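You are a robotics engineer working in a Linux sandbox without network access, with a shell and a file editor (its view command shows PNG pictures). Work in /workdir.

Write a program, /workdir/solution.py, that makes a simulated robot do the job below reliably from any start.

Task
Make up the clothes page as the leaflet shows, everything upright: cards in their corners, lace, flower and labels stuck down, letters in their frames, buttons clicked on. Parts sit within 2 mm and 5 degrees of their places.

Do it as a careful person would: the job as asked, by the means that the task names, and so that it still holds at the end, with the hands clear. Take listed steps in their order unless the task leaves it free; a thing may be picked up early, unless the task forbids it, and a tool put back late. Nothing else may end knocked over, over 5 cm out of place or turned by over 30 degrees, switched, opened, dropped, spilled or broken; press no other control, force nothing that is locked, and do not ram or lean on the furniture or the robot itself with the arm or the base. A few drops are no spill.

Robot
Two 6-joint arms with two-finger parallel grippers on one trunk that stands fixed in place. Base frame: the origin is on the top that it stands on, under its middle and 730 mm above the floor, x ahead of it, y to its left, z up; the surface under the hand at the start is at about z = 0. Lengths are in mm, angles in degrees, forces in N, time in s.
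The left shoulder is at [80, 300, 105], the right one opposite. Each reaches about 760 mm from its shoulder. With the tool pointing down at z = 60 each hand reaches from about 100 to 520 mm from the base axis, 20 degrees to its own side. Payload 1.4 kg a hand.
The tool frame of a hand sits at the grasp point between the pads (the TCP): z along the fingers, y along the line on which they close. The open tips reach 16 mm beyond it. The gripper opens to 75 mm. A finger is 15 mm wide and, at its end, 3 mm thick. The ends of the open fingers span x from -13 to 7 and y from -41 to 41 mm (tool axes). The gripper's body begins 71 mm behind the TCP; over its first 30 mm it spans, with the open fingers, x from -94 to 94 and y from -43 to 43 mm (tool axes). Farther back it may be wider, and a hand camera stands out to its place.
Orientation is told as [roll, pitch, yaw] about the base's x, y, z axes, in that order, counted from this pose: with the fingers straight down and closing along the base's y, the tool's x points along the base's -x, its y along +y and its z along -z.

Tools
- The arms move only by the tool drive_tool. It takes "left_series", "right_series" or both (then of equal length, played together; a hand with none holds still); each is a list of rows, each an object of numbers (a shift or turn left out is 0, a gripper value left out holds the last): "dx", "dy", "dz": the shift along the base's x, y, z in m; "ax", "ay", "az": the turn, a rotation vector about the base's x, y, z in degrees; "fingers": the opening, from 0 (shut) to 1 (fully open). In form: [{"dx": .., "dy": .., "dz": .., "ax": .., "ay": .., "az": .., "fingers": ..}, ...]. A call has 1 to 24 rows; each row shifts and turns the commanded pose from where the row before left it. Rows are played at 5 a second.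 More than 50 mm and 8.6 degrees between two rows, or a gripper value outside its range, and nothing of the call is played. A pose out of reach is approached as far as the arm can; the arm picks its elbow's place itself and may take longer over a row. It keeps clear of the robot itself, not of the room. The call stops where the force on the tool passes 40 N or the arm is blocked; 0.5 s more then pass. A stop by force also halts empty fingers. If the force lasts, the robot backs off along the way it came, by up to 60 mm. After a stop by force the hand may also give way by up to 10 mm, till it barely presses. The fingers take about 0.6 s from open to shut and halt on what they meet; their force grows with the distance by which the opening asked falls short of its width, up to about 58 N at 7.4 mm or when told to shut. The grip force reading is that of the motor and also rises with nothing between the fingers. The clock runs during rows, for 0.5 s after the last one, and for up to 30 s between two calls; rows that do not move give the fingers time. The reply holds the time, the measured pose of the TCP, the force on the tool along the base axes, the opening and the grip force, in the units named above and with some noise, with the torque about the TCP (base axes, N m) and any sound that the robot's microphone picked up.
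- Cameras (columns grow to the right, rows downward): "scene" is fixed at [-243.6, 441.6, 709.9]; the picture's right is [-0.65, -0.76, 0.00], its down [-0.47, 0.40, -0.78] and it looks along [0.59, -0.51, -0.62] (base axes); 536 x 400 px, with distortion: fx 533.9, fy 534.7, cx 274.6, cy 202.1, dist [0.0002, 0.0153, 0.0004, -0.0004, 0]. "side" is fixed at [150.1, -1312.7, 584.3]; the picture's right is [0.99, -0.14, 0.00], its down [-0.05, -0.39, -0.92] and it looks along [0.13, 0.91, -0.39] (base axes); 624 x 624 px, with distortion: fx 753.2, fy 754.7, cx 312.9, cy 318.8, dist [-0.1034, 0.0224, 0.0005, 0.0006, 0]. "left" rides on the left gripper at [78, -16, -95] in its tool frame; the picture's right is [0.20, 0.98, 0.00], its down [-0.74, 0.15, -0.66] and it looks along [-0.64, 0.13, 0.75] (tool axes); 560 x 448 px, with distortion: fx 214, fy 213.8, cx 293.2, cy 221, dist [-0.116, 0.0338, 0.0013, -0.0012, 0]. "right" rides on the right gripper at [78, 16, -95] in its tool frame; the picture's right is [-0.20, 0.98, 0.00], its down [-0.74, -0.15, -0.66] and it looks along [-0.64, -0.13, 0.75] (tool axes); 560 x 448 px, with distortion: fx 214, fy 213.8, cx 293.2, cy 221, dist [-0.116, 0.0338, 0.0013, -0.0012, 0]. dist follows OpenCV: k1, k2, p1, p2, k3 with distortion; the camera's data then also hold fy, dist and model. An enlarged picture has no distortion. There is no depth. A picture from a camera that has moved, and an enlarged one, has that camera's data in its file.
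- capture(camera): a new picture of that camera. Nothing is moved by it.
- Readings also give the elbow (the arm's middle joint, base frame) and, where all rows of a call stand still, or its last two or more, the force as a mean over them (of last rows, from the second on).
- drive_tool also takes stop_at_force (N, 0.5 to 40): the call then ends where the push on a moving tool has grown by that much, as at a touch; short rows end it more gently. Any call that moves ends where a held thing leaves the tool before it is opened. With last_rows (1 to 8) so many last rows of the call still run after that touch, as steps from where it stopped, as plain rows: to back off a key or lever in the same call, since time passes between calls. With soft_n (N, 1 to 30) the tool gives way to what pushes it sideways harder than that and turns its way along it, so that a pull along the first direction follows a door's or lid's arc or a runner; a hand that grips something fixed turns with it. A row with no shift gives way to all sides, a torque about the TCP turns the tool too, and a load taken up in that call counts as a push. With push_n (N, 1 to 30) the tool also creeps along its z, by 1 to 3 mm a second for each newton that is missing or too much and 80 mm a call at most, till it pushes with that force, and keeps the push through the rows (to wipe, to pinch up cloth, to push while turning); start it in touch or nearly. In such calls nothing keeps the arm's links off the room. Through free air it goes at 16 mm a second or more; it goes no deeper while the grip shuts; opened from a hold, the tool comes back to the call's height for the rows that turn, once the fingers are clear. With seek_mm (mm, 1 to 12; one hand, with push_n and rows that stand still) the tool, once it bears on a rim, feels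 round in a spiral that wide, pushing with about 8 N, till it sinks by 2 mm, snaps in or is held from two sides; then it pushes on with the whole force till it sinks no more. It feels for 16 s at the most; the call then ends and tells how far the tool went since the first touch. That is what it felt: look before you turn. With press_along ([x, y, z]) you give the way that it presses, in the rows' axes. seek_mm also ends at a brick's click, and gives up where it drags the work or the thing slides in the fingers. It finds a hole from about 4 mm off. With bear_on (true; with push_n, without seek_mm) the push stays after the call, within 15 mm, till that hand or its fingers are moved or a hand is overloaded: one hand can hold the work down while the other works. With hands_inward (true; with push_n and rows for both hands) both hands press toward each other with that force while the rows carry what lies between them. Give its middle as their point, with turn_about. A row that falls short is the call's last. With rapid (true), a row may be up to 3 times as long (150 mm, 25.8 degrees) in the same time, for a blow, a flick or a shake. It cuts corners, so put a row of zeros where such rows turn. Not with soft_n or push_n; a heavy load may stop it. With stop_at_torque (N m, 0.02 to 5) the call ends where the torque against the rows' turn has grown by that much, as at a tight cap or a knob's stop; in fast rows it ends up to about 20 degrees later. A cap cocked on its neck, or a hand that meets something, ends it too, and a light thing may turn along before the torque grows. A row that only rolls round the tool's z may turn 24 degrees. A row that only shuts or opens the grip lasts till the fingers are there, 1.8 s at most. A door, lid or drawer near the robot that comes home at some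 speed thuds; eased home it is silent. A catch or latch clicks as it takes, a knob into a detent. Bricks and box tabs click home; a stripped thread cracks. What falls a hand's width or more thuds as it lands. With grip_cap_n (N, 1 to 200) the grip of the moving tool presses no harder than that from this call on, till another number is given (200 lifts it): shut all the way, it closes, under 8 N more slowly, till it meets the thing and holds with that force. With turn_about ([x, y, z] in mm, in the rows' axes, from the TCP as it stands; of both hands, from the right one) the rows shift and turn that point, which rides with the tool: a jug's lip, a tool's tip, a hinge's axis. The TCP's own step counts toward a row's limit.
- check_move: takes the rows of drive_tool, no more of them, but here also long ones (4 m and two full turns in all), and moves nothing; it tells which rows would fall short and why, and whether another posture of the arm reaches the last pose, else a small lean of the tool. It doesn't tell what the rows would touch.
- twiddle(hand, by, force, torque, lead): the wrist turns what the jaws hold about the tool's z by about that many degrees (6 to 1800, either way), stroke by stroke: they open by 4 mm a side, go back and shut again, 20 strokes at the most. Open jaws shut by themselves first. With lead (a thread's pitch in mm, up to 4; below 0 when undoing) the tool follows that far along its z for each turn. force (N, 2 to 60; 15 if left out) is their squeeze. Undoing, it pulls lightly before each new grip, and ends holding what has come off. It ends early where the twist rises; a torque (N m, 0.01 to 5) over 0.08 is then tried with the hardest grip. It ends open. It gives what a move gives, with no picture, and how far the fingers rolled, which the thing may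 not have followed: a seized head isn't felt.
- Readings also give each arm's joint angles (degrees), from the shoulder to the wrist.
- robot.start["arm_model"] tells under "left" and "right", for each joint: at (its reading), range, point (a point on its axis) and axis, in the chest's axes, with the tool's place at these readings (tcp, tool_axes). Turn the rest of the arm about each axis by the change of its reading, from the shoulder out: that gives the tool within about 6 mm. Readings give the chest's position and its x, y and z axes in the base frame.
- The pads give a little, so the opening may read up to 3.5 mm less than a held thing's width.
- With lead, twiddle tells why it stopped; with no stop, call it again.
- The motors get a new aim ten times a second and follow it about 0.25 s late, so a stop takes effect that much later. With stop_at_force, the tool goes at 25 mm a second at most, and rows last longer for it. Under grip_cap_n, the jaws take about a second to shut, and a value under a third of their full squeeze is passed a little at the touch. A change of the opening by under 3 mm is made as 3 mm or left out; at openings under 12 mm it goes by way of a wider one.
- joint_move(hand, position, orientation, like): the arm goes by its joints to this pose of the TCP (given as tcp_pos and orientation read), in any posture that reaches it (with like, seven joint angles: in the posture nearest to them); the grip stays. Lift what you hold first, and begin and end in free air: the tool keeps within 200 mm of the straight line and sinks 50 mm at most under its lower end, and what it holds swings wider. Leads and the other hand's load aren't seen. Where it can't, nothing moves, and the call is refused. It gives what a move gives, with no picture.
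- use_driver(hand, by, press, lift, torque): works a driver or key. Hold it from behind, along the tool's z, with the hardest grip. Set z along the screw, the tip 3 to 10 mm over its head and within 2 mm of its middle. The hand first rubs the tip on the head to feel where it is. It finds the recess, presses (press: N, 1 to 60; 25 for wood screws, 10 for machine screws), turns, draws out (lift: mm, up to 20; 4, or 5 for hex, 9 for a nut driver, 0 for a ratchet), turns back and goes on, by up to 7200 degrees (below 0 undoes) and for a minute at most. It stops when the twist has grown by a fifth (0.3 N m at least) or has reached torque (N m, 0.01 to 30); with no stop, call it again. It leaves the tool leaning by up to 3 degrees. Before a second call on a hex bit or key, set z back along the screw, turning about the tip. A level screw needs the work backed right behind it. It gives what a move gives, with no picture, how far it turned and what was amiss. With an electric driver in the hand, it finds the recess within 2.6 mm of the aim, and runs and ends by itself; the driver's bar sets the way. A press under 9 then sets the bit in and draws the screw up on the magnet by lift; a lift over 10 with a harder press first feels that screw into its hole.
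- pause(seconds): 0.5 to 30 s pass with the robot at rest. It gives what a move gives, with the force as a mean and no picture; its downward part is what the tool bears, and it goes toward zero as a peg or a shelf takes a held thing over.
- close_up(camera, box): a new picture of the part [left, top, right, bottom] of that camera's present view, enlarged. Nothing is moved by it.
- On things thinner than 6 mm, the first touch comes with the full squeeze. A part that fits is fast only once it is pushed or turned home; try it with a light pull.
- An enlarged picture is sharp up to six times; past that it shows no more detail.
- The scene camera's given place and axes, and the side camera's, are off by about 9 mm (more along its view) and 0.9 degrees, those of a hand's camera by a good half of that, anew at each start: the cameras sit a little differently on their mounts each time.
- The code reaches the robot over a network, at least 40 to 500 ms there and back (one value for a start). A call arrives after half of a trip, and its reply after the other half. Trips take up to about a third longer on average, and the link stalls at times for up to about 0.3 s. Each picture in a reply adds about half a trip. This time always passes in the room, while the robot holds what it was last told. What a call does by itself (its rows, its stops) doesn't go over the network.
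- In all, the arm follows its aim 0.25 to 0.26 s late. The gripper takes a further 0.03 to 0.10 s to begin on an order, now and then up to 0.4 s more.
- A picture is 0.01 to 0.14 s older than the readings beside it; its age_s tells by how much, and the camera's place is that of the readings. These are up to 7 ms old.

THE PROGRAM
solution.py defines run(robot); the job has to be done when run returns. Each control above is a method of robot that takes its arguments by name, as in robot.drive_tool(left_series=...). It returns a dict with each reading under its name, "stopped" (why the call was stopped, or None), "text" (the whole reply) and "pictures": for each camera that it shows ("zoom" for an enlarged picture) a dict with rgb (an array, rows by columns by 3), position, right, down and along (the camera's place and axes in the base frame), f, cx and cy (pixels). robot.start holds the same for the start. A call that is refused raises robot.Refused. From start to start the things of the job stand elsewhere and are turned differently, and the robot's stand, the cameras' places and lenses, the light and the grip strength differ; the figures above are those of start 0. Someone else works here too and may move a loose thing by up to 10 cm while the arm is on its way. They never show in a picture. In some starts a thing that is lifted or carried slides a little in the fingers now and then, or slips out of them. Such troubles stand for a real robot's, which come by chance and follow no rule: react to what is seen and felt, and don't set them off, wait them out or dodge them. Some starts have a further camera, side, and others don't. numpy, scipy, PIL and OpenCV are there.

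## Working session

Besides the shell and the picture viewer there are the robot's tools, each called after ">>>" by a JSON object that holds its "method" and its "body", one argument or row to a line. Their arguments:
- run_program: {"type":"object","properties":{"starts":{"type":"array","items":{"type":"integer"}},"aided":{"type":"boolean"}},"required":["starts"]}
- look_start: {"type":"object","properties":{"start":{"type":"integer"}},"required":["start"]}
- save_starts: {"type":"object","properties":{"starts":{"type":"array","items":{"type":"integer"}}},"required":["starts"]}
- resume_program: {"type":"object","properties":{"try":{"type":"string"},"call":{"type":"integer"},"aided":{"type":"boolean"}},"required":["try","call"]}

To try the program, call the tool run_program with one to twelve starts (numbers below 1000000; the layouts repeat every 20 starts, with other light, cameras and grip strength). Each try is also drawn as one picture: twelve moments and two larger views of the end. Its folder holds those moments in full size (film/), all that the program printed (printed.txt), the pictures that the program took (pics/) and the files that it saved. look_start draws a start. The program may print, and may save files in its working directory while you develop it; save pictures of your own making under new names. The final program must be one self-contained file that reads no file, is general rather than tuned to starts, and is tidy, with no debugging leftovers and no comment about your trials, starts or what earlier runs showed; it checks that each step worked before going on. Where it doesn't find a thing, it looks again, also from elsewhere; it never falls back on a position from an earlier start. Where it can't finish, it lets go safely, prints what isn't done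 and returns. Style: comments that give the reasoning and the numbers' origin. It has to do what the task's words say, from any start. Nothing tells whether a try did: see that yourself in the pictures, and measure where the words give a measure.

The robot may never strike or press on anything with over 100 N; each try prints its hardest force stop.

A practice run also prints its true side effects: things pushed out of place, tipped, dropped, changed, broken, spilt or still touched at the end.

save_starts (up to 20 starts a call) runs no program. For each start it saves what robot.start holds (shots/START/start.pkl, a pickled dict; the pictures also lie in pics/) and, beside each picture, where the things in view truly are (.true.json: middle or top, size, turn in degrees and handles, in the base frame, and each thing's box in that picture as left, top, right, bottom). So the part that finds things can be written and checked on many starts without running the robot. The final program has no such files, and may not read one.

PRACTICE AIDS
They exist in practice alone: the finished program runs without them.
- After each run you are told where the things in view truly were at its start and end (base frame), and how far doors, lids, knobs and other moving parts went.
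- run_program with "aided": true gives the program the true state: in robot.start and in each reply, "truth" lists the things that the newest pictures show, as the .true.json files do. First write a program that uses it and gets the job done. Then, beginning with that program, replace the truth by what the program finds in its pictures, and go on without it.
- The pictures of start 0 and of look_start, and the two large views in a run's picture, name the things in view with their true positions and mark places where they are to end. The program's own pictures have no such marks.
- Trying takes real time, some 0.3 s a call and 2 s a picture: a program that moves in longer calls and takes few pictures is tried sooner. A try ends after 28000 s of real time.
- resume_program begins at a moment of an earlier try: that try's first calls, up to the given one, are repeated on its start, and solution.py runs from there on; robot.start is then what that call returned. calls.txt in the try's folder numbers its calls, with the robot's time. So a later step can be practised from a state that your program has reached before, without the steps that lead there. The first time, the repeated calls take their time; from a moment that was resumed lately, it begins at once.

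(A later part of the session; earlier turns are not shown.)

```bash
cd /workdir && cat src/42_find.py src/40_room.py
```

```text
# ---------------------------------------------------------------------------------------------
# Finding parts
# ---------------------------------------------------------------------------------------------

MAT_TINT, TABLE_TINT = np.array([-0.21, -0.01]), np.array([0.07, -0.16])
POOR_FIT, FAIR_FIT, GOOD_FIT = 0.5, 0.6, 0.85      # shares of a part's edges that the picture has
FACE_UP = np.cos(35 * DEGREE)


def is_bare(colours):
    """Whether a colour is the mat's, the table's or a blend of the two."""
    tints, span = tint_of(colours) - MAT_TINT, TABLE_TINT - MAT_TINT
    return norm(tints - np.clip(tints @ span / (span @ span), -0.1, 1.1)[..., None] * span, axis=-1) < 0.055


def opened(mask, radius):
    return cv2.morphologyEx(np.uint8(mask), cv2.MORPH_OPEN, disc(radius))


def candidates(view, room, spot):
    """Yields (part, point on a line of sight) where a wide picture may show a missing part.
    Parts that the caller finds meanwhile are left out from then on."""
    pitch = 1.5
    grid = sheet(spot[:2] - (220, 180), spot[:2] + (220, 180), pitch)
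    colours, seen = view.sample(grid)
    colours = blur(colours, 0.7)
    eye = view.camera[:3, 3]
    usable = ((cv2.erode(np.uint8(seen), disc(10 / pitch), borderValue=0) > 0) & (unit(eye - grid)[..., 2] > 0.64)
              & (under(room.clutter, eye + (grid - eye) * (1 - TABLE / eye[2])) < TABLE + 25))

    def free():
        mask = np.zeros(seen.shape, np.uint8)
        for part in room.parts:
            if part.pose is not None and norm(part.pose[:3, 3] - spot) < 280:
                shadow = (view.on_level(view.project(part.corners()), 0) - grid[0, 0])[:, :2] / pitch
                cv2.fillConvexPoly(mask, cv2.convexHull(np.int32(np.clip(shadow, -999, 999))), 1)
        return cv2.dilate(mask, disc(2)) == 0

    fallen = [part for part in room.parts if part.pose is None and part.face is not None]
    for part in fallen:
        for frame in spot_print(view, part, spot, 160)[:2]:
            if part.pose is None:
                yield part, frame[:3, 3]

    # Flat parts are islands on the mat. Sides and stands add to their size; a grey one's rim fades into the mat.
    things = seen & free() & (under(room.floor, grid) == MAT) & (likeness(colours, MAT_TINT) < 0.1)
    narrowest = 1 if any(part.kind == "label" for part in fallen if part.pose is None) else 3
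    for outline in cv2.findContours(opened(things, narrowest), cv2.RETR_EXTERNAL, cv2.CHAIN_APPROX_SIMPLE)[0]:
        middle, sides, _ = cv2.minAreaRect(outline)
        x, y = np.clip(np.int32(middle), 0, np.subtract(seen.shape[::-1], 1))
        island = cv2.erode(cv2.fillPoly(np.zeros(seen.shape, np.uint8), [outline], 1), disc(narrowest - 1)) > 0
        extras = {part: np.sort(sides)[::-1] * pitch - part.size[:2] for part in room.parts if part.is_flat}
        fitting = [part for part, extra in extras.items() if -11 < extra.min() and extra.max() < 22]
        for part in sorted(fitting, key=lambda part: colour_gap(part, colours[island]))[:2]:
            if part.pose is None and (usable & free())[y, x]:
                yield part, grid[y, x]

    # The others are spots of their own tint, outside any card that isn't known yet.
    usable &= opened(things, 19 / pitch) == 0
    missing = {tuple(part.tint): part for part in room.parts if part.pose is None and not part.is_flat}
    spots = []
    for part in missing.values():
        like = np.float32(likeness(colours, part.tint) * (seen & free()))
        strength = blur(like, 4 / pitch) - blur(like, 12 / pitch)
        peaks = usable & (strength == cv2.dilate(strength, disc(9))) & (strength > 0.3)
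        spots += [(strength[y, x], y, x, tuple(part.tint)) for y, x in np.argwhere(peaks)]
    for _, y, x, tint in sorted(spots, reverse=True)[:16]:
        part = next((part for part in room.parts if part.pose is None and tuple(part.tint) == tint), None)
        if part and free()[y, x]:
            yield part, grid[y, x]


def colour_gap(part, colours):
    """How unlike a part these colours are on average; shade counts little."""
    mean = colours.reshape(-1, 3).mean(axis=0)
    return np.hypot(norm(tint_of(mean) - part.tint), 0.2 * (mean.mean() - part.shade))


def face_points(part, share):
    """A grid on the middle of a part's top."""
    half = part.size[:2] / 2 * share
    return sheet(-half, half, half.min() / 6, part.size[2] / 2).reshape(-1, 3)


def foot_of(part, frame):
    return part.corners(frame)[:, 2].min()


def lies(part, leaning):
    """Turns in which a part may lie, one for each way that it can look."""
    if part.is_flat:
        # By its outline alone, it counts as laid out for the reader, give or take 90 degrees.
        rolls = (0, 90) if part.handled else (0,)
        tips = [(roll, 0) for roll in rolls]
        if leaning:
            tips = [(roll, 0) + tip * way for roll in rolls for tip in (10, 25) for way in circle(4)]
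        return [rot(0, 0, yaw) @ rot(0, pitch, 0) @ rot(roll, 0, 0) for yaw in range(-90, 90, 3) for roll, pitch in tips]
    # A button on its side may rest on its rim, some degrees off level.
    tips = (15, 30, 45, 60, 75) if leaning else {"flower": (0,), "tile": (0, 90), "button": (0, 83, 90)}[part.kind]
    return [rot(0, 0, yaw) @ rot(tip, 0, 0) for tip in tips
            for yaw in range(0, {0: 1 if part.shape.is_round else 90, 90: 180}.get(tip, 360), 6 + 4 * leaning)]


def recognise(view, room, part, point, reach, on_stand):
    """The pose of a part that lies somewhere within `reach` of a line of sight, or None."""
    pixel = view.project(point)
    ground = np.concatenate([view.on_level(pixel, height) for height in (8, TABLE)])
    levels = {STAND} if on_stand else {*under(room.floor, ground), *under(view.relief, ground)}
    uneven = np.ptp(under(view.relief, ground.mean(axis=0) + sheet((-1, -1), (1, 1), 0.2) * (reach + part.size[0] / 2)))
    plain = part if part.kind != "tile" else part.unlettered()
    by_outline = not len(plain.marks) and part.kind != "flower"
    best, quality, to_beat = None, 0.0, 0.0
    for leaning in (False, True):
        frames = [pose(view.on_level(pixel, level - foot_of(part, pose(axes=axes)))[0], axes)
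                  for level in levels for axes in lies(part, leaning)]
        ties = loosely(part, 0.5 if on_stand else 3, 10 if leaning else 0.3)
        found = search_shape(view, plain, frames, reach)
        flat, on_side = ([pair for pair in found if (abs(pair[1][2, 2]) > 0.7) == way] for way in (True, False))
        for score, frame in flat[:6 if part.is_flat else 4] + on_side[:4]:
            if on_stand:
                frame = slid(view, frame, STAND - foot_of(part, frame))
            # The page's wooden stops have a button's colour and width.
            if part.kind == "button" and under(room.floor, slid(view, frame, 3 - frame[2, 3])[:3, 3]) == STOP_HEIGHT:
                continue
            frame, share = fit_shape(view, plain, frame, ties)
            merit = score * share
            if part.kind == "tile" and read_letter(view, part, frame) is not None:
                merit *= 1.4    # a tile on its side can have the outline of one that lies flat
            elif by_outline and share - 3 * runs_on(view, part, frame) < (0.68 if part.kind == "tile" else POOR_FIT):
                merit /= 2      # it may be the end of something bigger, such as a card or a strip of wood
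            # A leaning pose has more ways to fit, so it has to fit clearly better.
            if merit > max(quality, to_beat):
                best, quality = frame, merit
        if on_stand or not uneven or not 0.15 < quality < (0.75 if part.kind == "tile" else 0.55):
            break
        to_beat = 1.45 * quality
    # Petals make a ragged outline, so less is asked of the flower.
    if quality < (0.29 if part.kind == "flower" else 0.35) or not has_colour_of(view, room, part, best):
        return None
    return set_down(view, plain, best, on_stand)


def rim_points(view, part, frame, inset):
    """Points that lie this far within a part's outline."""
    edges, roles = part.shape.edges(apply(inverse(frame), view.camera[:3, 3]))
    return apply(frame, (edges[:, 0] - inset * edges[:, 2])[roles == OUTLINE])


def shows_whole(view, part):
    return part.pose is not None and view.sample(rim_points(view, part, part.pose, -3))[1].mean() > 0.93


def runs_on(view, part, frame):
    """The share of an outline that has the same colour on both sides."""
    points = [rim_points(view, part, frame, inset) for inset in (1, -1)]
    (inside, outside), seen = view.sample(np.array(points))
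    return np.mean((norm(contrasts(inside - outside) * (0.6, 1, 1), axis=1) < 0.09) & seen[1] & view.reaches(points[0]))


def has_colour_of(view, room, part, frame):
    """Whether what fills this outline is in full view, and more like this part than like another."""
    by_face = part.is_flat and frame[2, 2] > FACE_UP
    points = apply(frame, face_points(part, 0.9)) if by_face else rim_points(view, part, frame, 1.5)
    colours, seen = view.sample(points)
    shown = seen & view.reaches(points)
    rivals = [other for other in room.parts if other.kind == part.kind or not (part.is_flat or other.is_flat)]
    if part.is_flat and part.handled:
        # On its side the grey label looks as dark as the black one, but that is known to lie elsewhere.
        rivals = [other for other in rivals if apart(other.pose, frame) < 10]
    if seen.mean() < 0.85 or shown.mean() < 0.3:
        return False
    colours = colours[shown]
    if not part.is_flat:
        # Shaded sides lose much of their colour, so the more vivid half counts.
        vividness = norm(tint_of(colours), axis=1)
        colours = colours[vividness >= np.median(vividness)]
    limits = [0.12 + 0.2 * norm(part.tint) if part.is_flat else 0.35] + [colour_gap(other, colours) for other in rivals]
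    return colour_gap(part, colours) <= min(limits)


def loosely(part, height, tilt):
    """Ties for a fit. Of the flower only the pearl is fitted, which tells no turn and no distance."""
    return firmness([5, 5, 0.05, 0.01, 0.01, 0.01] if part.kind == "flower" else [5, 5, height, tilt, tilt, 8])


def slid(view, frame, rise):
    """The frame slid along its line of sight till it is that much higher."""
    sight = view.camera[:3, 3] - frame[:3, 3]
    return moved(frame, sight * rise / sight[2])


def set_down(view, part, frame, on_stand):
    """Size tells distance only to a few millimetres, so the part is slid along the line of
    sight onto the nearest thing that can bear it."""
    levels = np.unique(STAND if on_stand else under(view.relief, frame[:3, 3] + sheet((-6, -6), (6, 6), 3)))
    rise = min(levels - foot_of(part, frame), key=abs)
    return frame if abs(rise) > 8 else fit_shape(view, part, slid(view, frame, rise), loosely(part, 0.1, 0.3))[0]


def track(view, part, frame, stiffness, turns=(), reach=0):
    """A part's pose near a known one, and the share of its edges that fit there. If they fit
    badly, it is also sought within `reach`, turned by each of `turns`."""
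    if not part.top_known or (part.is_flat and frame[2, 2] < FACE_UP):
        part = part.unlettered()
    best, most = fit_shape(view, part, frame, stiffness)
    if reach and most < GOOD_FIT:
        frames = [moved(frame, np.r_[0, 0, 0, turn]) for turn in turns]
        for _, nearest in search_shape(view, part, frames, reach)[:4]:
            found, share = fit_shape(view, part, nearest, stiffness, frame)
            # Among so many poses one will fit by chance, so it has to fit clearly better.
            if share > max(FAIR_FIT, most + 0.1):
                best, most = found, share
    if part.kind == "lace" and most < 0.9:
        # Its pattern repeats, so the fit may be a repeat off.
        fits = [fit_shape(view, part, best @ pose((step, 0, 0)), stiffness) for step in (-LACE_REPEAT, LACE_REPEAT)]
        best, most = max([(best, most)] + fits, key=lambda fit: fit[1])
    return best, most


def seated(part):
    """A part's pose, made level at the height of its place."""
    return pose((*part.pose[:2, 3], part.place[2, 3]), rot(0, 0, np.arctan2(*part.pose[1::-1, 0]) / DEGREE))


def check_place(view, part):
    """The pose of a part that was last seen at its place; None if it doesn't show there."""
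    if part.pose is None or not part.top_known or norm((part.pose - part.place)[:3, 3]) > 5:
        return None
    ties = loosely(part, 0.1, 0.3)
    frame, share = track(view, part, seated(part), ties, np.outer((-4, 0, 4), UP), 3)
    # A fine print draws the fit in only from close by.
    for shift in sheet((-1.4, -1.4), (1.5, 1.5), 1.4).reshape(-1, 3) if share < GOOD_FIT else ():
        frame, share = max((frame, share), track(view, part, moved(part.place, shift), ties), key=lambda fit: fit[1])
    if part.kind == "card":
        frame, share = track(view, part, frame, loosely(part, 0.1, 2))     # it may ride on a corner's rim
    return frame if share > (0.8 if part.tumbles else 0.65) else None


def find_top(view, part):
    """Turns the pose of a tile, label or button within its outline to suit the face that shows.
    Gives False if no face shows well enough to tell."""
    frame = part.pose if view.facing(part.pose) > 0 else part.pose @ pose(axes=rot(180, 0, 0))
    points = apply(frame, face_points(part, 0.42 if part.kind == "button" else 0.6))
    colours, seen = view.sample(points)
    seen &= view.reaches(points)
    if view.facing(frame) < 0.25 or seen.mean() < 0.6:
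        return False
    dark, middle, light = np.percentile(colours[seen].mean(axis=1), (6, 50, 94))
    if part.kind != "button":
        lettered = read_print(view, part, [frame]) if part.is_flat else read_letter(view, part, frame)
        if lettered is None and light - dark > 0.35:
            return False
        underside, frame = lettered is None, frame if lettered is None else lettered
    else:
        underside = middle - dark > 0.25      # the socket is a dark hole
    part.pose = frame @ pose(axes=rot(180 * underside, 0, 0))
    return True


# ---------------------------------------------------------------------------------------------
# What the hand must keep clear of
# ---------------------------------------------------------------------------------------------

FULL_OPENING = 75
FINGER_FRONT, FINGER_BACK = 5.7, -6.5    # the flat end of a finger, along the hand's x


def finger(opening, heights):
    """Points on the finger at +y, at these heights over its end. It is a plate with one upright
    edge and one at 45 degrees, 3 mm thick at the end and 24 mm at the root."""
    return np.array([(x, opening / 2 + y, -h) for h in heights
                     for x in np.linspace(FINGER_BACK - h, FINGER_FRONT, 3)
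                     for y in (0, np.interp(h, (0, 28, 66), (2.8, 8, 24)))])


def jaws(opening):
    one = finger(opening, (0, 3, 6, 10, 15, 21, 28, 40))
    return np.vstack([one, one * (1, -1, 1)])


# The undersides of the gripper's body, of the camera and of the wrist, in the hand frame.
BODY = np.array([*itertools.product((-94, -60, -27, 6), (-48, -16, 16, 48), (-72,)),
                 *itertools.product((55, 105), (-40, -13, 13, 40), (-88, -140)),
                 *itertools.product((-100, -44, 12), (-50, 50), (-180,))])


# Height maps of the work place have one cell to the millimetre.
MAP_LOW, MAP_HIGH = np.array([-600, -400]), np.array([640, 400])


def cells(points):
    return np.int32(np.clip(np.asarray(points)[..., :2], MAP_LOW, MAP_HIGH) - MAP_LOW + 0.5)


def under(heights, points):
    at = cells(points)
    return heights[at[..., 1], at[..., 0]]


def headroom(heights, frames, points):
    """For each frame, how far its points could sink before one touches."""
    frames = np.float32(frames).reshape(-1, 4, 4)
    placed = np.float32(points) @ frames[:, :3, :3].transpose(0, 2, 1) + frames[:, None, :3, 3]
    return (placed[..., 2] - under(heights, placed)).min(axis=1)


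def grown(heights, margin):
    return cv2.dilate(heights, disc(margin) if margin < 5 else np.ones((2 * margin + 1,) * 2))


class Room:
    """What is known of the work place."""

    def __init__(self, parts):
        self.parts = parts
        self.floor = np.full((MAP_HIGH - MAP_LOW + 1)[::-1], TABLE, np.float32)
        for areas, height in (([MAT_AREA], MAT), ([PAGE_AREA], 0), (STOPS, STOP_HEIGHT), (RIMS, RIM_HEIGHT),
                              ([bar(stud, 2) for stud in STUDS], STUD_HEIGHT)):
            for low, high in areas:
                cv2.rectangle(self.floor, cells(low), cells(high), height, -1)
        self.fixed = self.floor.copy()
        self.clutter = self.floor.copy()
        self.table = sheet(MAP_LOW, MAP_HIGH, 2, TABLE)
        self.seen, self.bare = np.zeros((2, *self.table.shape[:2]), bool)

    def add(self, corners, height):
        """Enters a thing that stays where it is."""
        top = np.full_like(self.fixed, TABLE)
        cv2.fillConvexPoly(top, cv2.convexHull(cells(corners)), height)
        self.fixed = np.maximum(self.fixed, top)

    def note(self, view):
        """Enters as clutter whatever big patch of the table no picture has shown bare."""
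        colours, seen = view.sample(self.table)
        seen &= norm(self.table - view.camera[:3, 3], axis=2) < 420
        self.seen |= seen
        self.bare |= opened(seen & is_bare(blur(colours, 0.7)), 2) > 0
        covered = opened(self.seen & ~self.bare & (self.floor[::2, ::2] == TABLE), 9)
        # Beside the mat that is a crumpled cloth; behind it, the leaflet, leaning back by 30 degrees.
        rise = np.minimum(4 * 2 * cv2.distanceTransform(covered, cv2.DIST_L2, 3), 45)
        x, y, (end, back) = self.table[..., 0], self.table[..., 1], MAT_AREA[1]
        foot = (covered > 0) & (abs(x) < end) & (y > back) & (y < back + 45)
        if foot.any():
            rise = np.where((x >= x[foot].min()) & (x <= x[foot].max()) & (y > back),
                            1.8 * np.maximum(y - y[foot].min(), 0), rise)
        self.clutter = cv2.resize(np.float32(TABLE + rise), self.floor.shape[::-1])

    def heights(self, without=None):
        """The map with all known parts on it."""
        heights = self.floor.copy()
        for part in self.parts:
            for low, high in () if part.stand is None else part.stand[:2] + STANDS[part.kind]:
                cv2.rectangle(heights, cells(low), cells(high), STAND, -1)
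        known = [part.corners() for part in self.parts if part.pose is not None and part is not without]
        for corners in sorted(known, key=lambda points: points[:, 2].max()):
            cv2.fillConvexPoly(heights, cv2.convexHull(cells(corners)), corners[:, 2].max())
        return np.maximum(heights, np.maximum(self.fixed, self.clutter))
```

```bash
cd /workdir && cat src/65_move.py src/70_job.py
```

```text
# ---------------------------------------------------------------------------------------------
# One move of one part
# ---------------------------------------------------------------------------------------------

# Newtons. Cards buckle and the flower crushes in a hard grip; a button must not slip as it is pushed on.
GRIPS = {"card": 12, "lace": 15, "flower": 12, "label": 25, "tile": 30, "button": 50}
LAST_DROP = 5.5      # mm; four times the hand's scatter in height, so that no glue touches too early
LOOSE_GAP = 2        # mm; three times the scatter of a short descent
GLUE_PRESS, CLICK_PRESSES = 9, (10, 14, 18, 22, 26, 30)


class Handling:
    def __init__(self, part, move):
        self.part, self.move, self.hand = part, move, move.hand
        self.held = None       # the part's pose in the hand frame
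        self.taken_at = None

    def carry_out(self):
        try:
            self.take()
            if self.move.final:
                self.put()
            else:
                self.lay(self.move.target @ self.move.grasp, foot_of(self.part, self.move.target), self.move.release)
        except Mishap:
            self.part.failed_grasps.append(self.move.index)
            self.get_clear()
            raise

    def take(self):
        hand, part, move = self.hand, self.part, self.move
        goal = move.source @ move.grasp @ move.skew
        hand.travel(raised(goal, HOVER), move.width + 2 * move.slack)
        hand.settle(raised(goal, part.corners()[:, 2].max() + 9 - goal[2, 3]))
        view = hand.look(WIDE_BOX, part)
        leans = part.is_flat and abs(part.pose[2, :3]).max() < np.cos(DEGREE)
        ties = loosely(part, 1, 1.5) if leans else loosely(part, 0.2, 0.3)
        seen, share = track(view, part, part.pose, ties, np.outer((-3, 0, 3), UP), 8)
        if share < POOR_FIT:
            raise Mishap("it is not where it was seen")
        source, part.pose = seen @ inverse(part.pose) @ move.source, seen
        if not hand.settle_within(source @ move.grasp @ move.skew, min(1.3, move.slack / 2), 0.7 if part.is_flat else 1):
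            raise Mishap("the fingers do not get round it")
        part.handled = True
        hand.shut(GRIPS[part.kind])
        if not -4 < hand.opening - move.width < 2:
            raise Mishap(f"the fingers closed to {hand.opening} mm on its {move.width} mm")

        # The pads have centred and squared it, and it still lies at its known height.
        view, frame, meant = hand.look(JAWS_BOX, part), hand.frame(), inverse(move.grasp)
        guess = frame @ moved(meant, gap(meant, inverse(frame) @ source) * (1, 0, 1, 0, 1, 0))
        ties = firmness([9, 0.5, 9, 1, 9, 1], frame[:3, :3]) + loosely(part, 0.2, 3 if part.tumbles else 0.4)
        seen, share = track(view, part, guess, ties, np.zeros((1, 3)), 3)
        self.held = inverse(frame) @ (guess if share < POOR_FIT else seen)
        self.taken_at = frame, foot_of(part, part.pose), move.slack
        hand.load, part.pose = part.corners(self.held), None
        hand.lift(HOVER)

    def holds(self):
        return self.held is not None and self.hand.opening > self.move.width - 5

    def watch(self, box=JAWS_BOX, aloft=True):
        """The held part's pose in the hand frame, by a new picture."""
        hand, part = self.hand, self.part
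        if not self.holds():
            raise Mishap("it slipped out of the fingers")
        view, frame = hand.look(box, part), hand.frame()
        guess, axes = frame @ self.held, frame[:3, :3]
        free = np.repeat([1, 0.01 if part.kind == "flower" else 1], 3)
        seen, share = track(view, part, guess, firmness(free * (1, 0.5, 0.6 if part.is_flat else 0.2, 0.5, 1, 0.5), axes))
        if share < (GOOD_FIT if aloft else POOR_FIT):
            # It may have slid or swung between the pads; the farther, the clearer that has to show.
            # Size alone is no sign of that: it must have shifted by a millimetre in the picture.
            other, more = track(view, part, guess, firmness(free * (5, 0.5, 4, 0.5, 15, 0.5), axes),
                                np.outer(range(-30, 31, 5), axes[:, 1]), 12)
            shift = norm(view.project(part.corners(other)) - view.project(part.corners(guess)), axis=1).mean()
            if shift > view.focal[0] / 100 and more - norm(gap(guess, other)) / 130 > max(FAIR_FIT, share + 0.05):
                seen, share, self.held = other, more, inverse(frame) @ other
        if share < POOR_FIT:
            raise Mishap("it can't be made out between the fingers")
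        return inverse(frame) @ seen

    def put(self):
        hand, part = self.hand, self.part
        place = part.target() if part.base else self.move.target
        hand.travel(raised(place @ self.move.grasp, HOVER))
        if part.base:
            # Glue takes at a light push but not under the part's own weight. So the part is let go
            # just clear of its place, and can be checked and taken up again before it is pressed down.
            self.hover(place)
            self.let_go(self.move.release, steady=True)
            return
        hand.clicks = 0
        for _ in range(3):
            if self.seat(place, self.line_up(place)):
                self.let_go(self.move.release)
                return
            hand.lift(12)
        raise Mishap("it does not go in")

    def line_up(self, place):
        """Brings the part to just over its place, from where lower() will land it. Gives its height."""
        hand, part = self.hand, self.part
        meets = LOOSE_GAP if part.base else STUD_HEIGHT if part.kind == "button" else RIM_HEIGHT
        hand.settle(raised(place, meets + 9) @ inverse(self.watch(WIDE_BOX)))
        held = self.watch()
        for allowed in np.linspace(0.6, 1.1, 7):
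            if headroom(hand.room.heights(), place @ inverse(held), np.vstack([jaws(self.move.width), BODY])) < -0.7:
                raise Mishap("it sits so in the fingers that they would touch down first")
            hand.settle_within(moved(raised(place, meets), -LAST_DROP * hand.descent()) @ inverse(held),
                               0.45 if part.base else 0.55, 3)
            held = self.watch()
            now = hand.frame() @ held
            height = now[2, 3] - place[2, 3]
            miss = gap(moved(now, hand.descent() * (height - meets)), place)
            if norm(miss[:2]) < allowed and (part.tumbles or abs(miss[5]) < allowed):
                return height
        raise Mishap("it can't be lined up with its place")

    def hover(self, place):
        """Brings a glued part to within a short drop of its place."""
        hand, part = self.hand, self.part
        for allowed in (0.6, 0.8, 1, np.inf):
            hand.lower(self.line_up(place) - LOOSE_GAP)
            held = self.watch(aloft=False)
            miss = gap(place, hand.frame() @ held)
            part.stuck = miss[2] < 0.3
            if part.stuck or norm(miss[:2]) < allowed:
                return
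            hand.lift(12)

    def seat(self, place, height):
        """Lands the part and presses it home. Gives False if it came down on a rim or a stud."""
        hand, part = self.hand, self.part
        hand.lower(height + 4)
        resting = hand.aim
        hand.press(resting, 3)
        hand.press(resting, -2)
        part.stuck = part.kind == "button" and hand.clicks > 0
        if not part.stuck:
            held = self.watch(aloft=False)
            miss = gap(place, hand.frame() @ held)
            if norm(miss[:2]) > 1.5 or miss[2] > (2.2 if part.kind == "button" else 1.3):
                return False
        if part.kind == "button":
            part.stuck = True
            for force in CLICK_PRESSES:
                hand.press(resting, force)
                if hand.clicks:
                    break
            hand.press(resting, 0)
            part.fast = hand.clicks > 0
        return True

    def let_go(self, slack, steady=False):
        self.hand.open(self.move.width + 2 * slack, steady)
        self.part.pose, self.held = self.hand.frame() @ self.held, None
        self.hand.lift(HOVER)

    def lay(self, goal, level, slack):
        """Sets the part down on that level, with the hand at about this pose."""
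        hand = self.hand
        goal = raised(goal, level - foot_of(self.part, goal @ self.held))
        hand.travel(raised(goal, HOVER))
        # A stand is narrow; elsewhere some millimetres don't matter.
        hand.settle_within(moved(goal, -7 * hand.descent()), 4 if self.part.tumbles else 1, 3)
        hand.lower(hand.frame()[2, 3] - goal[2, 3] + 1.5)
        self.let_go(slack)

    def get_clear(self):
        """After a mishap: what is still held goes back to where it lay, and the hand rises."""
        hand, part = self.hand, self.part
        for _ in range(3):
            try:
                if self.holds() and not part.stuck:
                    hand.lift(20)
                # By now empty fingers have had the time to shut.
                if self.holds() and not part.stuck:
                    self.lay(*self.taken_at)
                elif self.held is not None:
                    self.let_go(self.move.release)
                else:
                    hand.open(max(hand.opening + 4, self.move.width + 2 * self.move.slack))
                    hand.lift(HOVER)
                return
            except Mishap as mishap:
                print(f"{part.name}: {mishap}")


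# ---------------------------------------------------------------------------------------------
# The job
# ---------------------------------------------------------------------------------------------

# Pictures of these spots from 210 mm up cover the mat and the table round it.
SURVEY = [np.array([side * x, y, MAT], float) for side in (-1, 1)
          for x, y in ((100, 140), (130, -10), (130, -150), (360, -150), (360, 0), (330, 150))]
ALL_SIDES = (0, 90, 180, 270)


@contextlib.contextmanager
def attempt(subject):
    try:
        yield
    except Mishap as mishap:
        print(f"{subject}: {mishap}")


class Job:
    def __init__(self, robot):
        self.parts = kit()
        self.room = Room(self.parts)
        self.hands = [Hand(robot, side, self.room) for side in ("right", "left")]

    def use(self, hand):
        """The arms share the page, so the one that isn't needed goes out of the way."""
        for other in self.hands:
            if other is not hand:
                other.park()
        return hand

    def get_ready(self):
        for hand in self.hands:
            self.use(hand).calibrate()
        feet = [hand.foot() for hand in self.hands]
        # The arms' own bases, and the foot of the camera mast behind them.
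        for foot in feet + [np.mean(feet, axis=0) - (0, 60)]:
            self.room.add(foot + 46 * circle(16), 110)
        # The robot counts a low beam between the bases as its trunk, and keeps the hands off it.
        self.room.add([foot + (0, y) for foot in feet for y in (-46, 46)], TABLE + 30)
        for spot in SURVEY:
            with attempt("survey"):
                hand = self.go_look(spot, 210, (0,))
                hand.look(WIDE_BOX)      # sharp enough for the grid, which teaches the arm's errors out here
                self.scan(hand, spot)

    def go_look(self, spot, height, yaws, slant=0.35):
        """Brings a camera over a spot, from one of these sides if it can be had. Gives the hand."""
        for sides in (yaws, ALL_SIDES):
            options = [(*hand.vantage(spot, height, sides, slant), hand) for hand in self.hands]
            cost, goal, hand = min(options, key=lambda option: option[0] + 12 * option[2].parked)
            if np.isfinite(cost):
                self.use(hand).travel(goal, 12 if height > 150 else 60)
                return hand
        raise Mishap("no camera can be brought over the spot")

    def scan(self, hand, spot, afresh=False):
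        """Takes a wide picture; forgets the parts that have gone and looks into what may be a missing one.
        A scan made `afresh` forgets all loose parts in view, in case one was taken for another."""
        view = hand.look()
        self.room.note(view)
        for part in self.parts:
            if part.pose is not None and not part.done and unit(view.camera[:3, 3] - part.pose[:3, 3])[2] > 0.64:
                colours, seen = view.sample(part.pose[:3, 3] + sheet((-4, -4), (4, 4), 1).reshape(-1, 3))
                gone = likeness(colours.mean(axis=0), MAT_TINT) > 0.5 and colours.std(axis=0).max() < 0.1
                if seen.all() and (gone or (afresh and norm(part.pose[:3, 3] - spot) < 120)):
                    part.pose = None
        for part, point in candidates(view, self.room, spot):
            self.identify(hand, part, point, 8 if part.tumbles else 14)

    def identify(self, hand, part, point, reach):
        """Looks for a part near a point in an enlarged picture."""
        view = hand.look(hand.box(point, norm(part.size) / 2 + 0.8 * reach), part)
        # Its print is noted anew at each look until it is picked up, for the last look is the closest.
        is_new = part.is_flat and (part.face is None or not part.handled)
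        sought = part.unlettered() if is_new else part
        part.pose = check_place(view, part)
        near_stand = not part.tumbles and (part.stand is None or norm((point - part.stand)[:2]) < part.size[0] / 2)
        # A grasp that closed on nothing may mean that it lies lower than was thought.
        for on_stand in ((True, False), (False, True))[len(part.failed_grasps) % 3 == 2] if near_stand else (False,):
            if part.pose is None and part.face is not None and not on_stand:
                find_fallen(view, self.room, part, point, reach)
                is_new &= part.pose is None
            if part.pose is None and (is_new or not part.is_flat):
                part.pose = recognise(view, self.room, sought, point, reach, on_stand)
                if on_stand and not part.handled and shows_whole(view, part):
                    part.stand = part.pose[:3, 3]
        # Buttons are all alike, so one may turn up under two names.
        for twin in self.parts:
            if twin.kind == part.kind == "button" and twin is not part and apart(twin.pose, part.pose) < 10:
                (part if twin.done or twin.stuck else twin).pose = None
        if part.pose is not None and part.tumbles:
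            part.top_known = find_top(view, part)
        if is_new and shows_whole(view, part):
            learn_print(view, part)
        return view

    def inspect(self, part):
        """Looks closely at where a part was last seen."""
        spot, normal = part.pose[:3, 3].copy(), part.pose[:3, 2]
        spot[2] = min(spot[2], under(self.room.heights(without=part), spot) + 10)
        # A view that misled once would do so again.
        turn = (0, 35, -35)[len(part.failed_grasps) % 3]
        if abs(normal[2]) < 0.7:
            yaw = np.arctan2(normal[0], -normal[1]) / DEGREE + turn
            hand = self.go_look(spot, 125, (yaw, yaw + 180), 0.7)
        else:
            hand = self.go_look(spot, 135, np.add(ALL_SIDES, turn))
        self.scan(hand, spot)
        if part.pose is not None and norm((part.pose[:3, 3] - spot)[:2]) < 1:
            self.identify(hand, part, spot, 8)
            if part.pose is None:
                self.scan(hand, spot)
        if part.pose is None:
            self.identify(hand, part, spot, 50)

    def locate(self, part):
        """Finds out where a part lies now, looking from more and more places if need be."""
        last = part.place[:3, 3] if part.pose is None else part.pose[:3, 3]
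        if part.pose is not None:
            self.inspect(part)
        if part.pose is not None and not part.top_known:
            self.inspect(part)      # now from the side on which a face shows
        spots = sorted([last] + SURVEY, key=lambda spot: norm(spot - last))
        for afresh, spot in itertools.product((False, True), spots):
            if part.pose is not None:
                return
            with attempt(part.name):
                self.scan(self.go_look(spot, 190, (0,) if afresh else (-60, 60)), spot, afresh)
                if part.pose is not None:
                    self.inspect(part)

    @staticmethod
    def in_place(part):
        if part.pose is None or not (part.fast and part.top_known):
            return False
        miss = gap(part.place, part.pose)
        if part.kind == "button":
            return norm(miss[:3]) < 2 and part.pose[2, 2] > np.cos(5 * DEGREE)
        if part.base:
            return norm(miss[:3]) < 2 and norm(miss[3:]) < 5
        # Corners and frames leave 0.8 mm of play; what is clearly further out sits on their rim.
        return (abs(part.corners() - part.corners(part.place)) < (1.4, 1.4, 2)).all()

    def move(self, part, aside=False):
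        """Makes the part's next move. Gives False if there is none."""
        planner = Planner(self.room, self.hands, part)
        move = planner.next_move(aside or not part.top_known)
        drag = planner.next_drag() if part.tumbles or not move else None
        if drag:
            hand, start, shift = drag
            self.use(hand).drag(start, shift)
            part.pose = moved(part.pose, shift)
        elif move:
            self.use(move.hand)
            Handling(part, move).carry_out()
        return bool(drag or move)

    def make_room(self, part):
        """Moves a tile or button that lies close to the part, or to its place, out of the way."""
        for other in self.parts:
            near = min(apart(other.pose, part.pose), apart(other.pose, part.place)) < norm(part.size) / 2 + 25
            if near and other.tumbles and not other.done and other is not part:
                self.locate(other)
                if other.pose is not None and self.move(other, aside=True):
                    return True
        return False

    @staticmethod
    def lies_within(part, allowed):
        miss = gap(part.target(), part.pose)
        return norm(miss[:3]) < allowed and norm(miss[3:]) < 2 * allowed

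    def press_down(self, part):
        cost, hand, goal = Planner(self.room, self.hands, part).touches()
        if not np.isfinite(cost):
            raise Mishap("no hand can get at its top")
        part.stuck = True
        self.use(hand).dab(goal, GLUE_PRESS)
        part.fast = True

    def place(self, part):
        """Looks and moves by turns until the part is seen in its place."""
        # The flower is heavy enough to stick as it drops, and may then take the lace along; so it
        # is laid anew only if it is nearly out of the task's 2 mm.
        for allowed in np.linspace(1.5 if part.kind == "flower" else 1.1, 1.8, 9):
            with attempt(part.name):
                self.locate(part)
                part.done = self.in_place(part)
                if part.done:
                    part.pose = seated(part)
                if part.done or part.pose is None:
                    return
                part.stuck &= apart(part.pose, part.place) < (40 if part.base else 2.5)
                if part.base and not part.fast and (part.stuck or self.lies_within(part, allowed)):
                    self.press_down(part)
                elif part.stuck or not (self.move(part) or self.make_room(part)):
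                    return

    def make_up(self):
        """Works through the steps in their order; what fails gets another turn at its step's end."""
        for _, parts in itertools.groupby(self.parts, lambda part: part.kind):
            for part in list(parts) * 2:
                if not part.done and (part.base is None or part.base.done):
                    self.place(part)

    def look_over(self):
        """Strikes off whatever no longer shows in its place."""
        for x, y in SIGNS * 45:
            hand = self.go_look(np.array([x, y, 0.0]), 160, ALL_SIDES)
            view = hand.look(hand.box((x, y, 0), 70))
            for part in self.parts:
                if part.done and (part.place[0, 3] > 0, part.place[1, 3] > 0) == (x > 0, y > 0):
                    view.relief = self.room.heights(without=part)
                    part.done = check_place(view, part) is not None


def run(robot):
    job = Job(robot)
    try:
        job.get_ready()
        job.make_up()
        job.look_over()
        job.make_up()
        job.use(None)
    except (Mishap, robot.Refused) as trouble:
        print("Gave up:", trouble)
    left = [part.name for part in job.parts if not part.done]
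    print("Not done: " + ", ".join(left) if left else "The page is made up.")
```

```bash
cd /workdir && cat src/60_plan.py
```

```text
# ---------------------------------------------------------------------------------------------
# Which hand takes a part how, and whether it has to be set down and taken anew on the way
# ---------------------------------------------------------------------------------------------

TIP_CLEARANCE = 1.2        # over a flat part's underside, which keeps the fingers off the glue
TILT_STEP = 5
SLACKS = {6: 0, 3.5: 1.5, 2: 6}    # room between an open finger and the part, and what it costs
MOVE_COST = 10             # all costs are in tenths of the bother of one more move

STRAIGHT = np.eye(4)

# A part's pose, how the hand is turned askew from its grasp there, and what that costs.
Choice = collections.namedtuple("Choice", "frame skew cost", defaults=(STRAIGHT, 0))
Move = collections.namedtuple("Move", "hand index grasp width source skew slack target release final")


def flat_grasps(kind, tilt, offsets):
    """Hand poses with the pads centred on the part and the tips just clear of the face that it lies on."""
    roll = round(tilt / 90)
    height = SHAPES[kind].size[1 if roll % 2 else 2]
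    pad = np.array([(x, 0, -h) for h in np.arange(0, 12, 0.5) for x in np.arange(FINGER_BACK - h, FINGER_FRONT, 0.4)])
    hand = pointing((0, 0, 0), 0, tilt - 90 * roll)
    hand = raised(hand, (0.375 * height if height > 10 else TIP_CLEARANCE) - height / 2 - apply(hand, pad)[:, 2].min())
    placed = apply(hand, pad)
    middle = placed[placed[:, 2] < height / 2, 1].mean()
    return [pose(axes=rot(90 * roll, 0, 0)) @ moved(hand, (0, shift - middle, rise)) for shift, rise in offsets]


@functools.lru_cache
def grasps(kind):
    """Hand poses in a part's frame, indexed [way of closing, tilt, offset]; their widths and costs."""
    size, ways = SHAPES[kind].size, [rot(0, 0, yaw) for yaw in (0, 90, 180, 270)]
    if kind in ("tile", "button"):
        ways += [rot(0, 90, 0), rot(0, -90, 0)]
        # Fingers that reach past the middle hold best; shallow grips get into tight places.
        offsets = [((x, 0, depth), abs(x) + cost) for x in (0, -3 if kind == "tile" else -1.5, 3)
                   for depth, cost in ((2.5, 0), (0.5, 0.4), (-1.5, 2), (-3.5, 6))]
        upright = np.array([[pointing((0, 0, 0), 0, tilt) @ pose(offset) for offset, _ in offsets]
                            for tilt in range(0, 360, TILT_STEP)])
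        costs = [cost for _, cost in offsets]
    else:
        # Grips that are off the middle or shallow are for a part that has fallen beside something.
        offsets = list(itertools.product((0, -2, 2, -4.5, 4.5, -8, 8, -13, 13), np.array([0, 0.2, 0.35]) * min(size[2], 8)))
        upright = [flat_grasps(kind, tilt, offsets) for tilt in range(0, 360, TILT_STEP)]
        rooms = [5 if kind == "flower" else abs(way[:, 1]) @ size / 2 for way in ways]
        costs = [[[abs(shift) / 2 + 6 * rise if abs(shift) < room else np.inf for shift, rise in offsets]] for room in rooms]
    hands = np.array([pose(axes=way) @ upright for way in ways])
    widths = np.round(abs(hands[..., :3, 1]) @ size)
    return hands, widths, np.where(widths < FULL_OPENING - 12, costs, np.inf)


@functools.lru_cache
def fingertip_poses():
    return np.array([touching(pointing(0 * UP, *turns), 0 * UP)
                     for turns in itertools.product(range(0, 360, 15), range(-30, 31, 10), range(-20, 21, 10))])


class Planner:
    def __init__(self, room, hands, part):
        self.hands, self.part = hands, part
        self.heights = room.heights(without=part)
        self.tight, self.wide = grown(self.heights, 2), grown(self.heights, 10)
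        self.grasps, self.widths, self.costs = grasps(part.kind)

    def ease(self, frame, skew=STRAIGHT, final=False):
        """What it costs each hand to use each grasp on the part at this pose, and the slack for it."""
        costs, slacks = np.full((len(self.hands), *self.widths.shape), np.inf), np.zeros(self.widths.shape)
        for width in np.unique(self.widths[np.isfinite(self.costs)]):
            usable = (self.widths == width) & (self.grasps[..., :3, 2] @ frame[2, :3] < -np.cos(42 * DEGREE))
            if not usable.any():
                continue
            poses = frame @ self.grasps[usable] @ skew
            body = headroom(self.wide, poses, BODY)
            shut = headroom(self.tight, poses, jaws(width))
            rooms = np.minimum(shut, [headroom(self.tight, poses, jaws(width + 2 * slack)) for slack in SLACKS])
            cramped = np.where(rooms > 0.7, np.maximum(2.5 - rooms, 0) + np.c_[list(SLACKS.values())], np.inf)
            slacks[usable] = np.array(list(SLACKS))[cramped.argmin(axis=0)]
            tilt = np.degrees(np.arcsin(-poses[:, 2, 0]))
            # With the camera's side low, it looks into the hand's own shadow.
            cost = cramped.min(axis=0) + abs(tilt) / 12 + final * np.maximum(tilt - 15, 0) / 4
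            cost += np.where(body > 4, np.maximum(12 - body, 0) / 3, np.inf)
            for k, hand in enumerate(self.hands):
                spare = np.minimum(hand.model.spare(poses), hand.model.spare(pose(UP * HOVER) @ poses))
                costs[k][usable] = cost + np.where(spare > 3, np.maximum(9 - spare, 0) / 3, np.inf)
        return costs, slacks

    def best_of(self, choices, final=False):
        """ease() over several choices that would all do, and which one is best for each grasp."""
        if self.part.kind == "button":      # it is the same however it is turned about its axis
            choices = [choice._replace(frame=choice.frame @ pose(axes=rot(0, 0, spin)))
                       for choice in choices for spin in range(0, 90, 10)]
        costs, slacks = zip(*(self.ease(choice.frame, choice.skew, final) for choice in choices))
        costs = np.array([cost + choice.cost for cost, choice in zip(costs, choices)])
        best = costs.argmin(axis=0)
        return costs.min(axis=0), lambda index: (choices[best[index]], slacks[best[index]][index[1:]])

    def takings(self, skews):
        """best_of() for taking the part where it lies, straight or askew by one of these turns."""
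        costs, source = self.best_of([Choice(self.part.pose, pose(axes=rot(*skew)), norm(skew) / 2)
                                      for skew in [(0, 0, 0), *skews]])
        for index in self.part.failed_grasps:
            costs[index[:2]] += 4
        return costs + self.costs + MOVE_COST, source

    def rests(self):
        """Poses in which the part may be set down, at a clear spot before each arm and at one
        between the arms; a tile or button any way up, a label also on a long side."""
        feet = np.array([hand.foot() for hand in self.hands])
        margin = int(self.part.size[0] / 2) + 19
        level = grown(self.heights, margin) + grown(-self.heights, margin) == 0
        turns = Rotation.create_group("O" if self.part.tumbles else "C8").as_matrix()
        if self.part.kind == "label":
            turns = [turn @ rot(roll, 0, 0) for turn in turns for roll in (0, -90, 90)]
        crowded = grown(self.heights, 115) - self.heights
        wishes = [foot + (-130 * hand.outward, 230) for foot, hand in zip(feet, self.hands)] + [feet.mean(axis=0) + (0, 75)]
        for wish in wishes:
            spots = sheet(wish - 120, wish + 120, 6).reshape(-1, 3)
            spots[:, 2] = under(self.heights, spots)
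            usable = under(level, spots) & np.isin(spots[:, 2], (TABLE, MAT)) & (spots[:, 1] > feet[0, 1] + 50)
            costs = np.where(usable, norm(spots[:, :2] - wish, axis=1) + 2 * under(crowded, spots), np.inf)
            spot = spots[costs.argmin()]
            x, y = min(spot[:2] - feet, key=norm)
            for axes in turns if usable.any() else ():
                frame = pose(spot, rot(0, 0, np.arctan2(y, x) / DEGREE) @ axes)
                yield raised(frame, spot[2] - foot_of(self.part, frame))

    def set_downs(self, rest):
        """ease() at a rest, and the same for getting there: the hand tilts too little to turn a
        part over, so it may let go of it on an edge, well short of where it would topple."""
        costs, slacks = self.ease(rest)
        toppling = np.arctan2(*self.part.size[[1, 2] if abs(rest[2, 2]) > 0.5 else [2, 1]]) / DEGREE
        most = round(0.6 * toppling / TILT_STEP) if self.part.tumbles or self.part.kind == "label" else 0
        tips = np.arange(-most, most + 1)
        tipped = np.array([np.roll(costs, -tip, axis=2) + (tip / 2) ** 2 + abs(tip) / 2 for tip in tips])
        choice = tips[tipped.argmin(axis=0)].astype(np.int8)

        def target(index):
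            _, way, tilt, offset = index
            like = way, (tilt + choice[index]) % costs.shape[2], offset
            frame = rest @ self.grasps[like] @ inverse(self.grasps[index[1:]])
            return Choice(raised(frame, foot_of(self.part, rest) - foot_of(self.part, frame))), slacks[like]
        return costs, tipped.min(axis=0) + norm(rest[:3, 3] - self.part.pose[:3, 3]) / 200, target

    def next_move(self, aside=False):
        """The first move of the cheapest way to the part's place, or just to a clear spot."""
        part = self.part
        # A part that is taken a little askew squares itself up between the fingers.
        skews = [(0, 0, yaw) for yaw in (-12, 12) if part.kind == "tile"]
        taking, source = self.takings(skews)
        placing, target = self.best_of([Choice(part.place)], final=True)
        options = [] if aside else [(taking + placing, source, target, True)]

        if aside or options[0][0].min() > (2.4 if part.tumbles else 9) * MOVE_COST:
            rests = [self.set_downs(rest) for rest in self.rests()]
            remaining = np.zeros(len(rests))
            onward = placing
            for _ in range(0 if aside else 4):
                remaining = [(retaking + self.costs + onward).min() + MOVE_COST for retaking, _, _ in rests]
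                onward = np.min([placing] + [laying + rest for (_, laying, _), rest in zip(rests, remaining)], axis=0)
            # Close to an arm's base the hand has to lean; such a grip will do for moving it elsewhere.
            taking, source = self.takings(skews + [(lean, 0, 0) for lean in (-20, -13, -7, 7, 13, 20) if part.tumbles])
            options += [(taking + laying + rest, source, target, False)
                        for (_, laying, target), rest in zip(rests, remaining)]

        costs, source, target, final = min(options, key=lambda option: option[0].min(), default=[taking + np.inf] * 4)
        if not np.isfinite(costs.min()):
            return None
        index = np.unravel_index(costs.argmin(), costs.shape)
        grasp, (start, slack), (end, release) = self.grasps[index[1:]], source(index), target(index)
        return Move(self.hands[index[0]], index, grasp, self.widths[index[1:]], start.frame, start.skew, slack,
                    end.frame, release, final)

    def touches(self, steps=(0 * UP,)):
        """(cost, hand, hand pose) for setting the shut fingertips on the part's top, as upright as
        may be, and going through these steps from there."""
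        part = self.part
        top = np.r_[part.pose[:2, 3], part.corners()[:, 2].max()]
        if part.is_flat:
            top = apply(part.pose, UP * part.size[2] / 2)
        poses = pose(top) @ fingertip_poses()
        along = np.concatenate([pose(step) @ poses for step in (*steps, UP * HOVER)])
        clear = (headroom(self.wide, along, BODY) > 6) & (headroom(self.tight, along, jaws(0)) > 1)
        options = []
        for hand in self.hands:
            spare = np.where(clear, hand.model.spare(along), 0).reshape(-1, len(poses)).min(axis=0)
            costs = np.where(spare > 3, np.degrees(np.arccos(-poses[:, 2, 2])) / 20 + 1 / np.maximum(spare, 1), np.inf)
            options.append((costs.min() + 0.3 * hand.parked, hand, poses[costs.argmin()]))
        return min(options, key=lambda option: option[0])

    def next_drag(self):
        """If the part is hard to get at: (hand, hand pose, shift) for drawing it to a better spot,
        with the fingertips on its top."""
        part = self.part

        def bother(shift):
            return (self.best_of([Choice(moved(part.pose, shift))])[0] + self.costs).min()
        best, least = None, min(bother(0 * UP), 3 * MOVE_COST) - 0.7 * MOVE_COST
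        if least < 0:
            return None
        for reach, way in itertools.product((25, 50, 80, 110), np.c_[circle(12), np.zeros(12)]):
            steps = np.linspace(0.1, 1.2, 20)[:, None] * reach * way
            ground = under(self.heights, apply(part.pose, 0.8 * part.shape.corners) + steps[:, None]).max(axis=1)
            if (np.diff(ground) > 0).any() or abs(ground[-8:] - foot_of(part, part.pose)).max() > 5:
                continue
            cost = bother(reach * way) + reach / 100
            if cost < least:
                extra, hand, start = self.touches(steps[::6])
                if cost + extra < least:
                    best, least = (hand, start, reach * way), cost + extra
        return best
```

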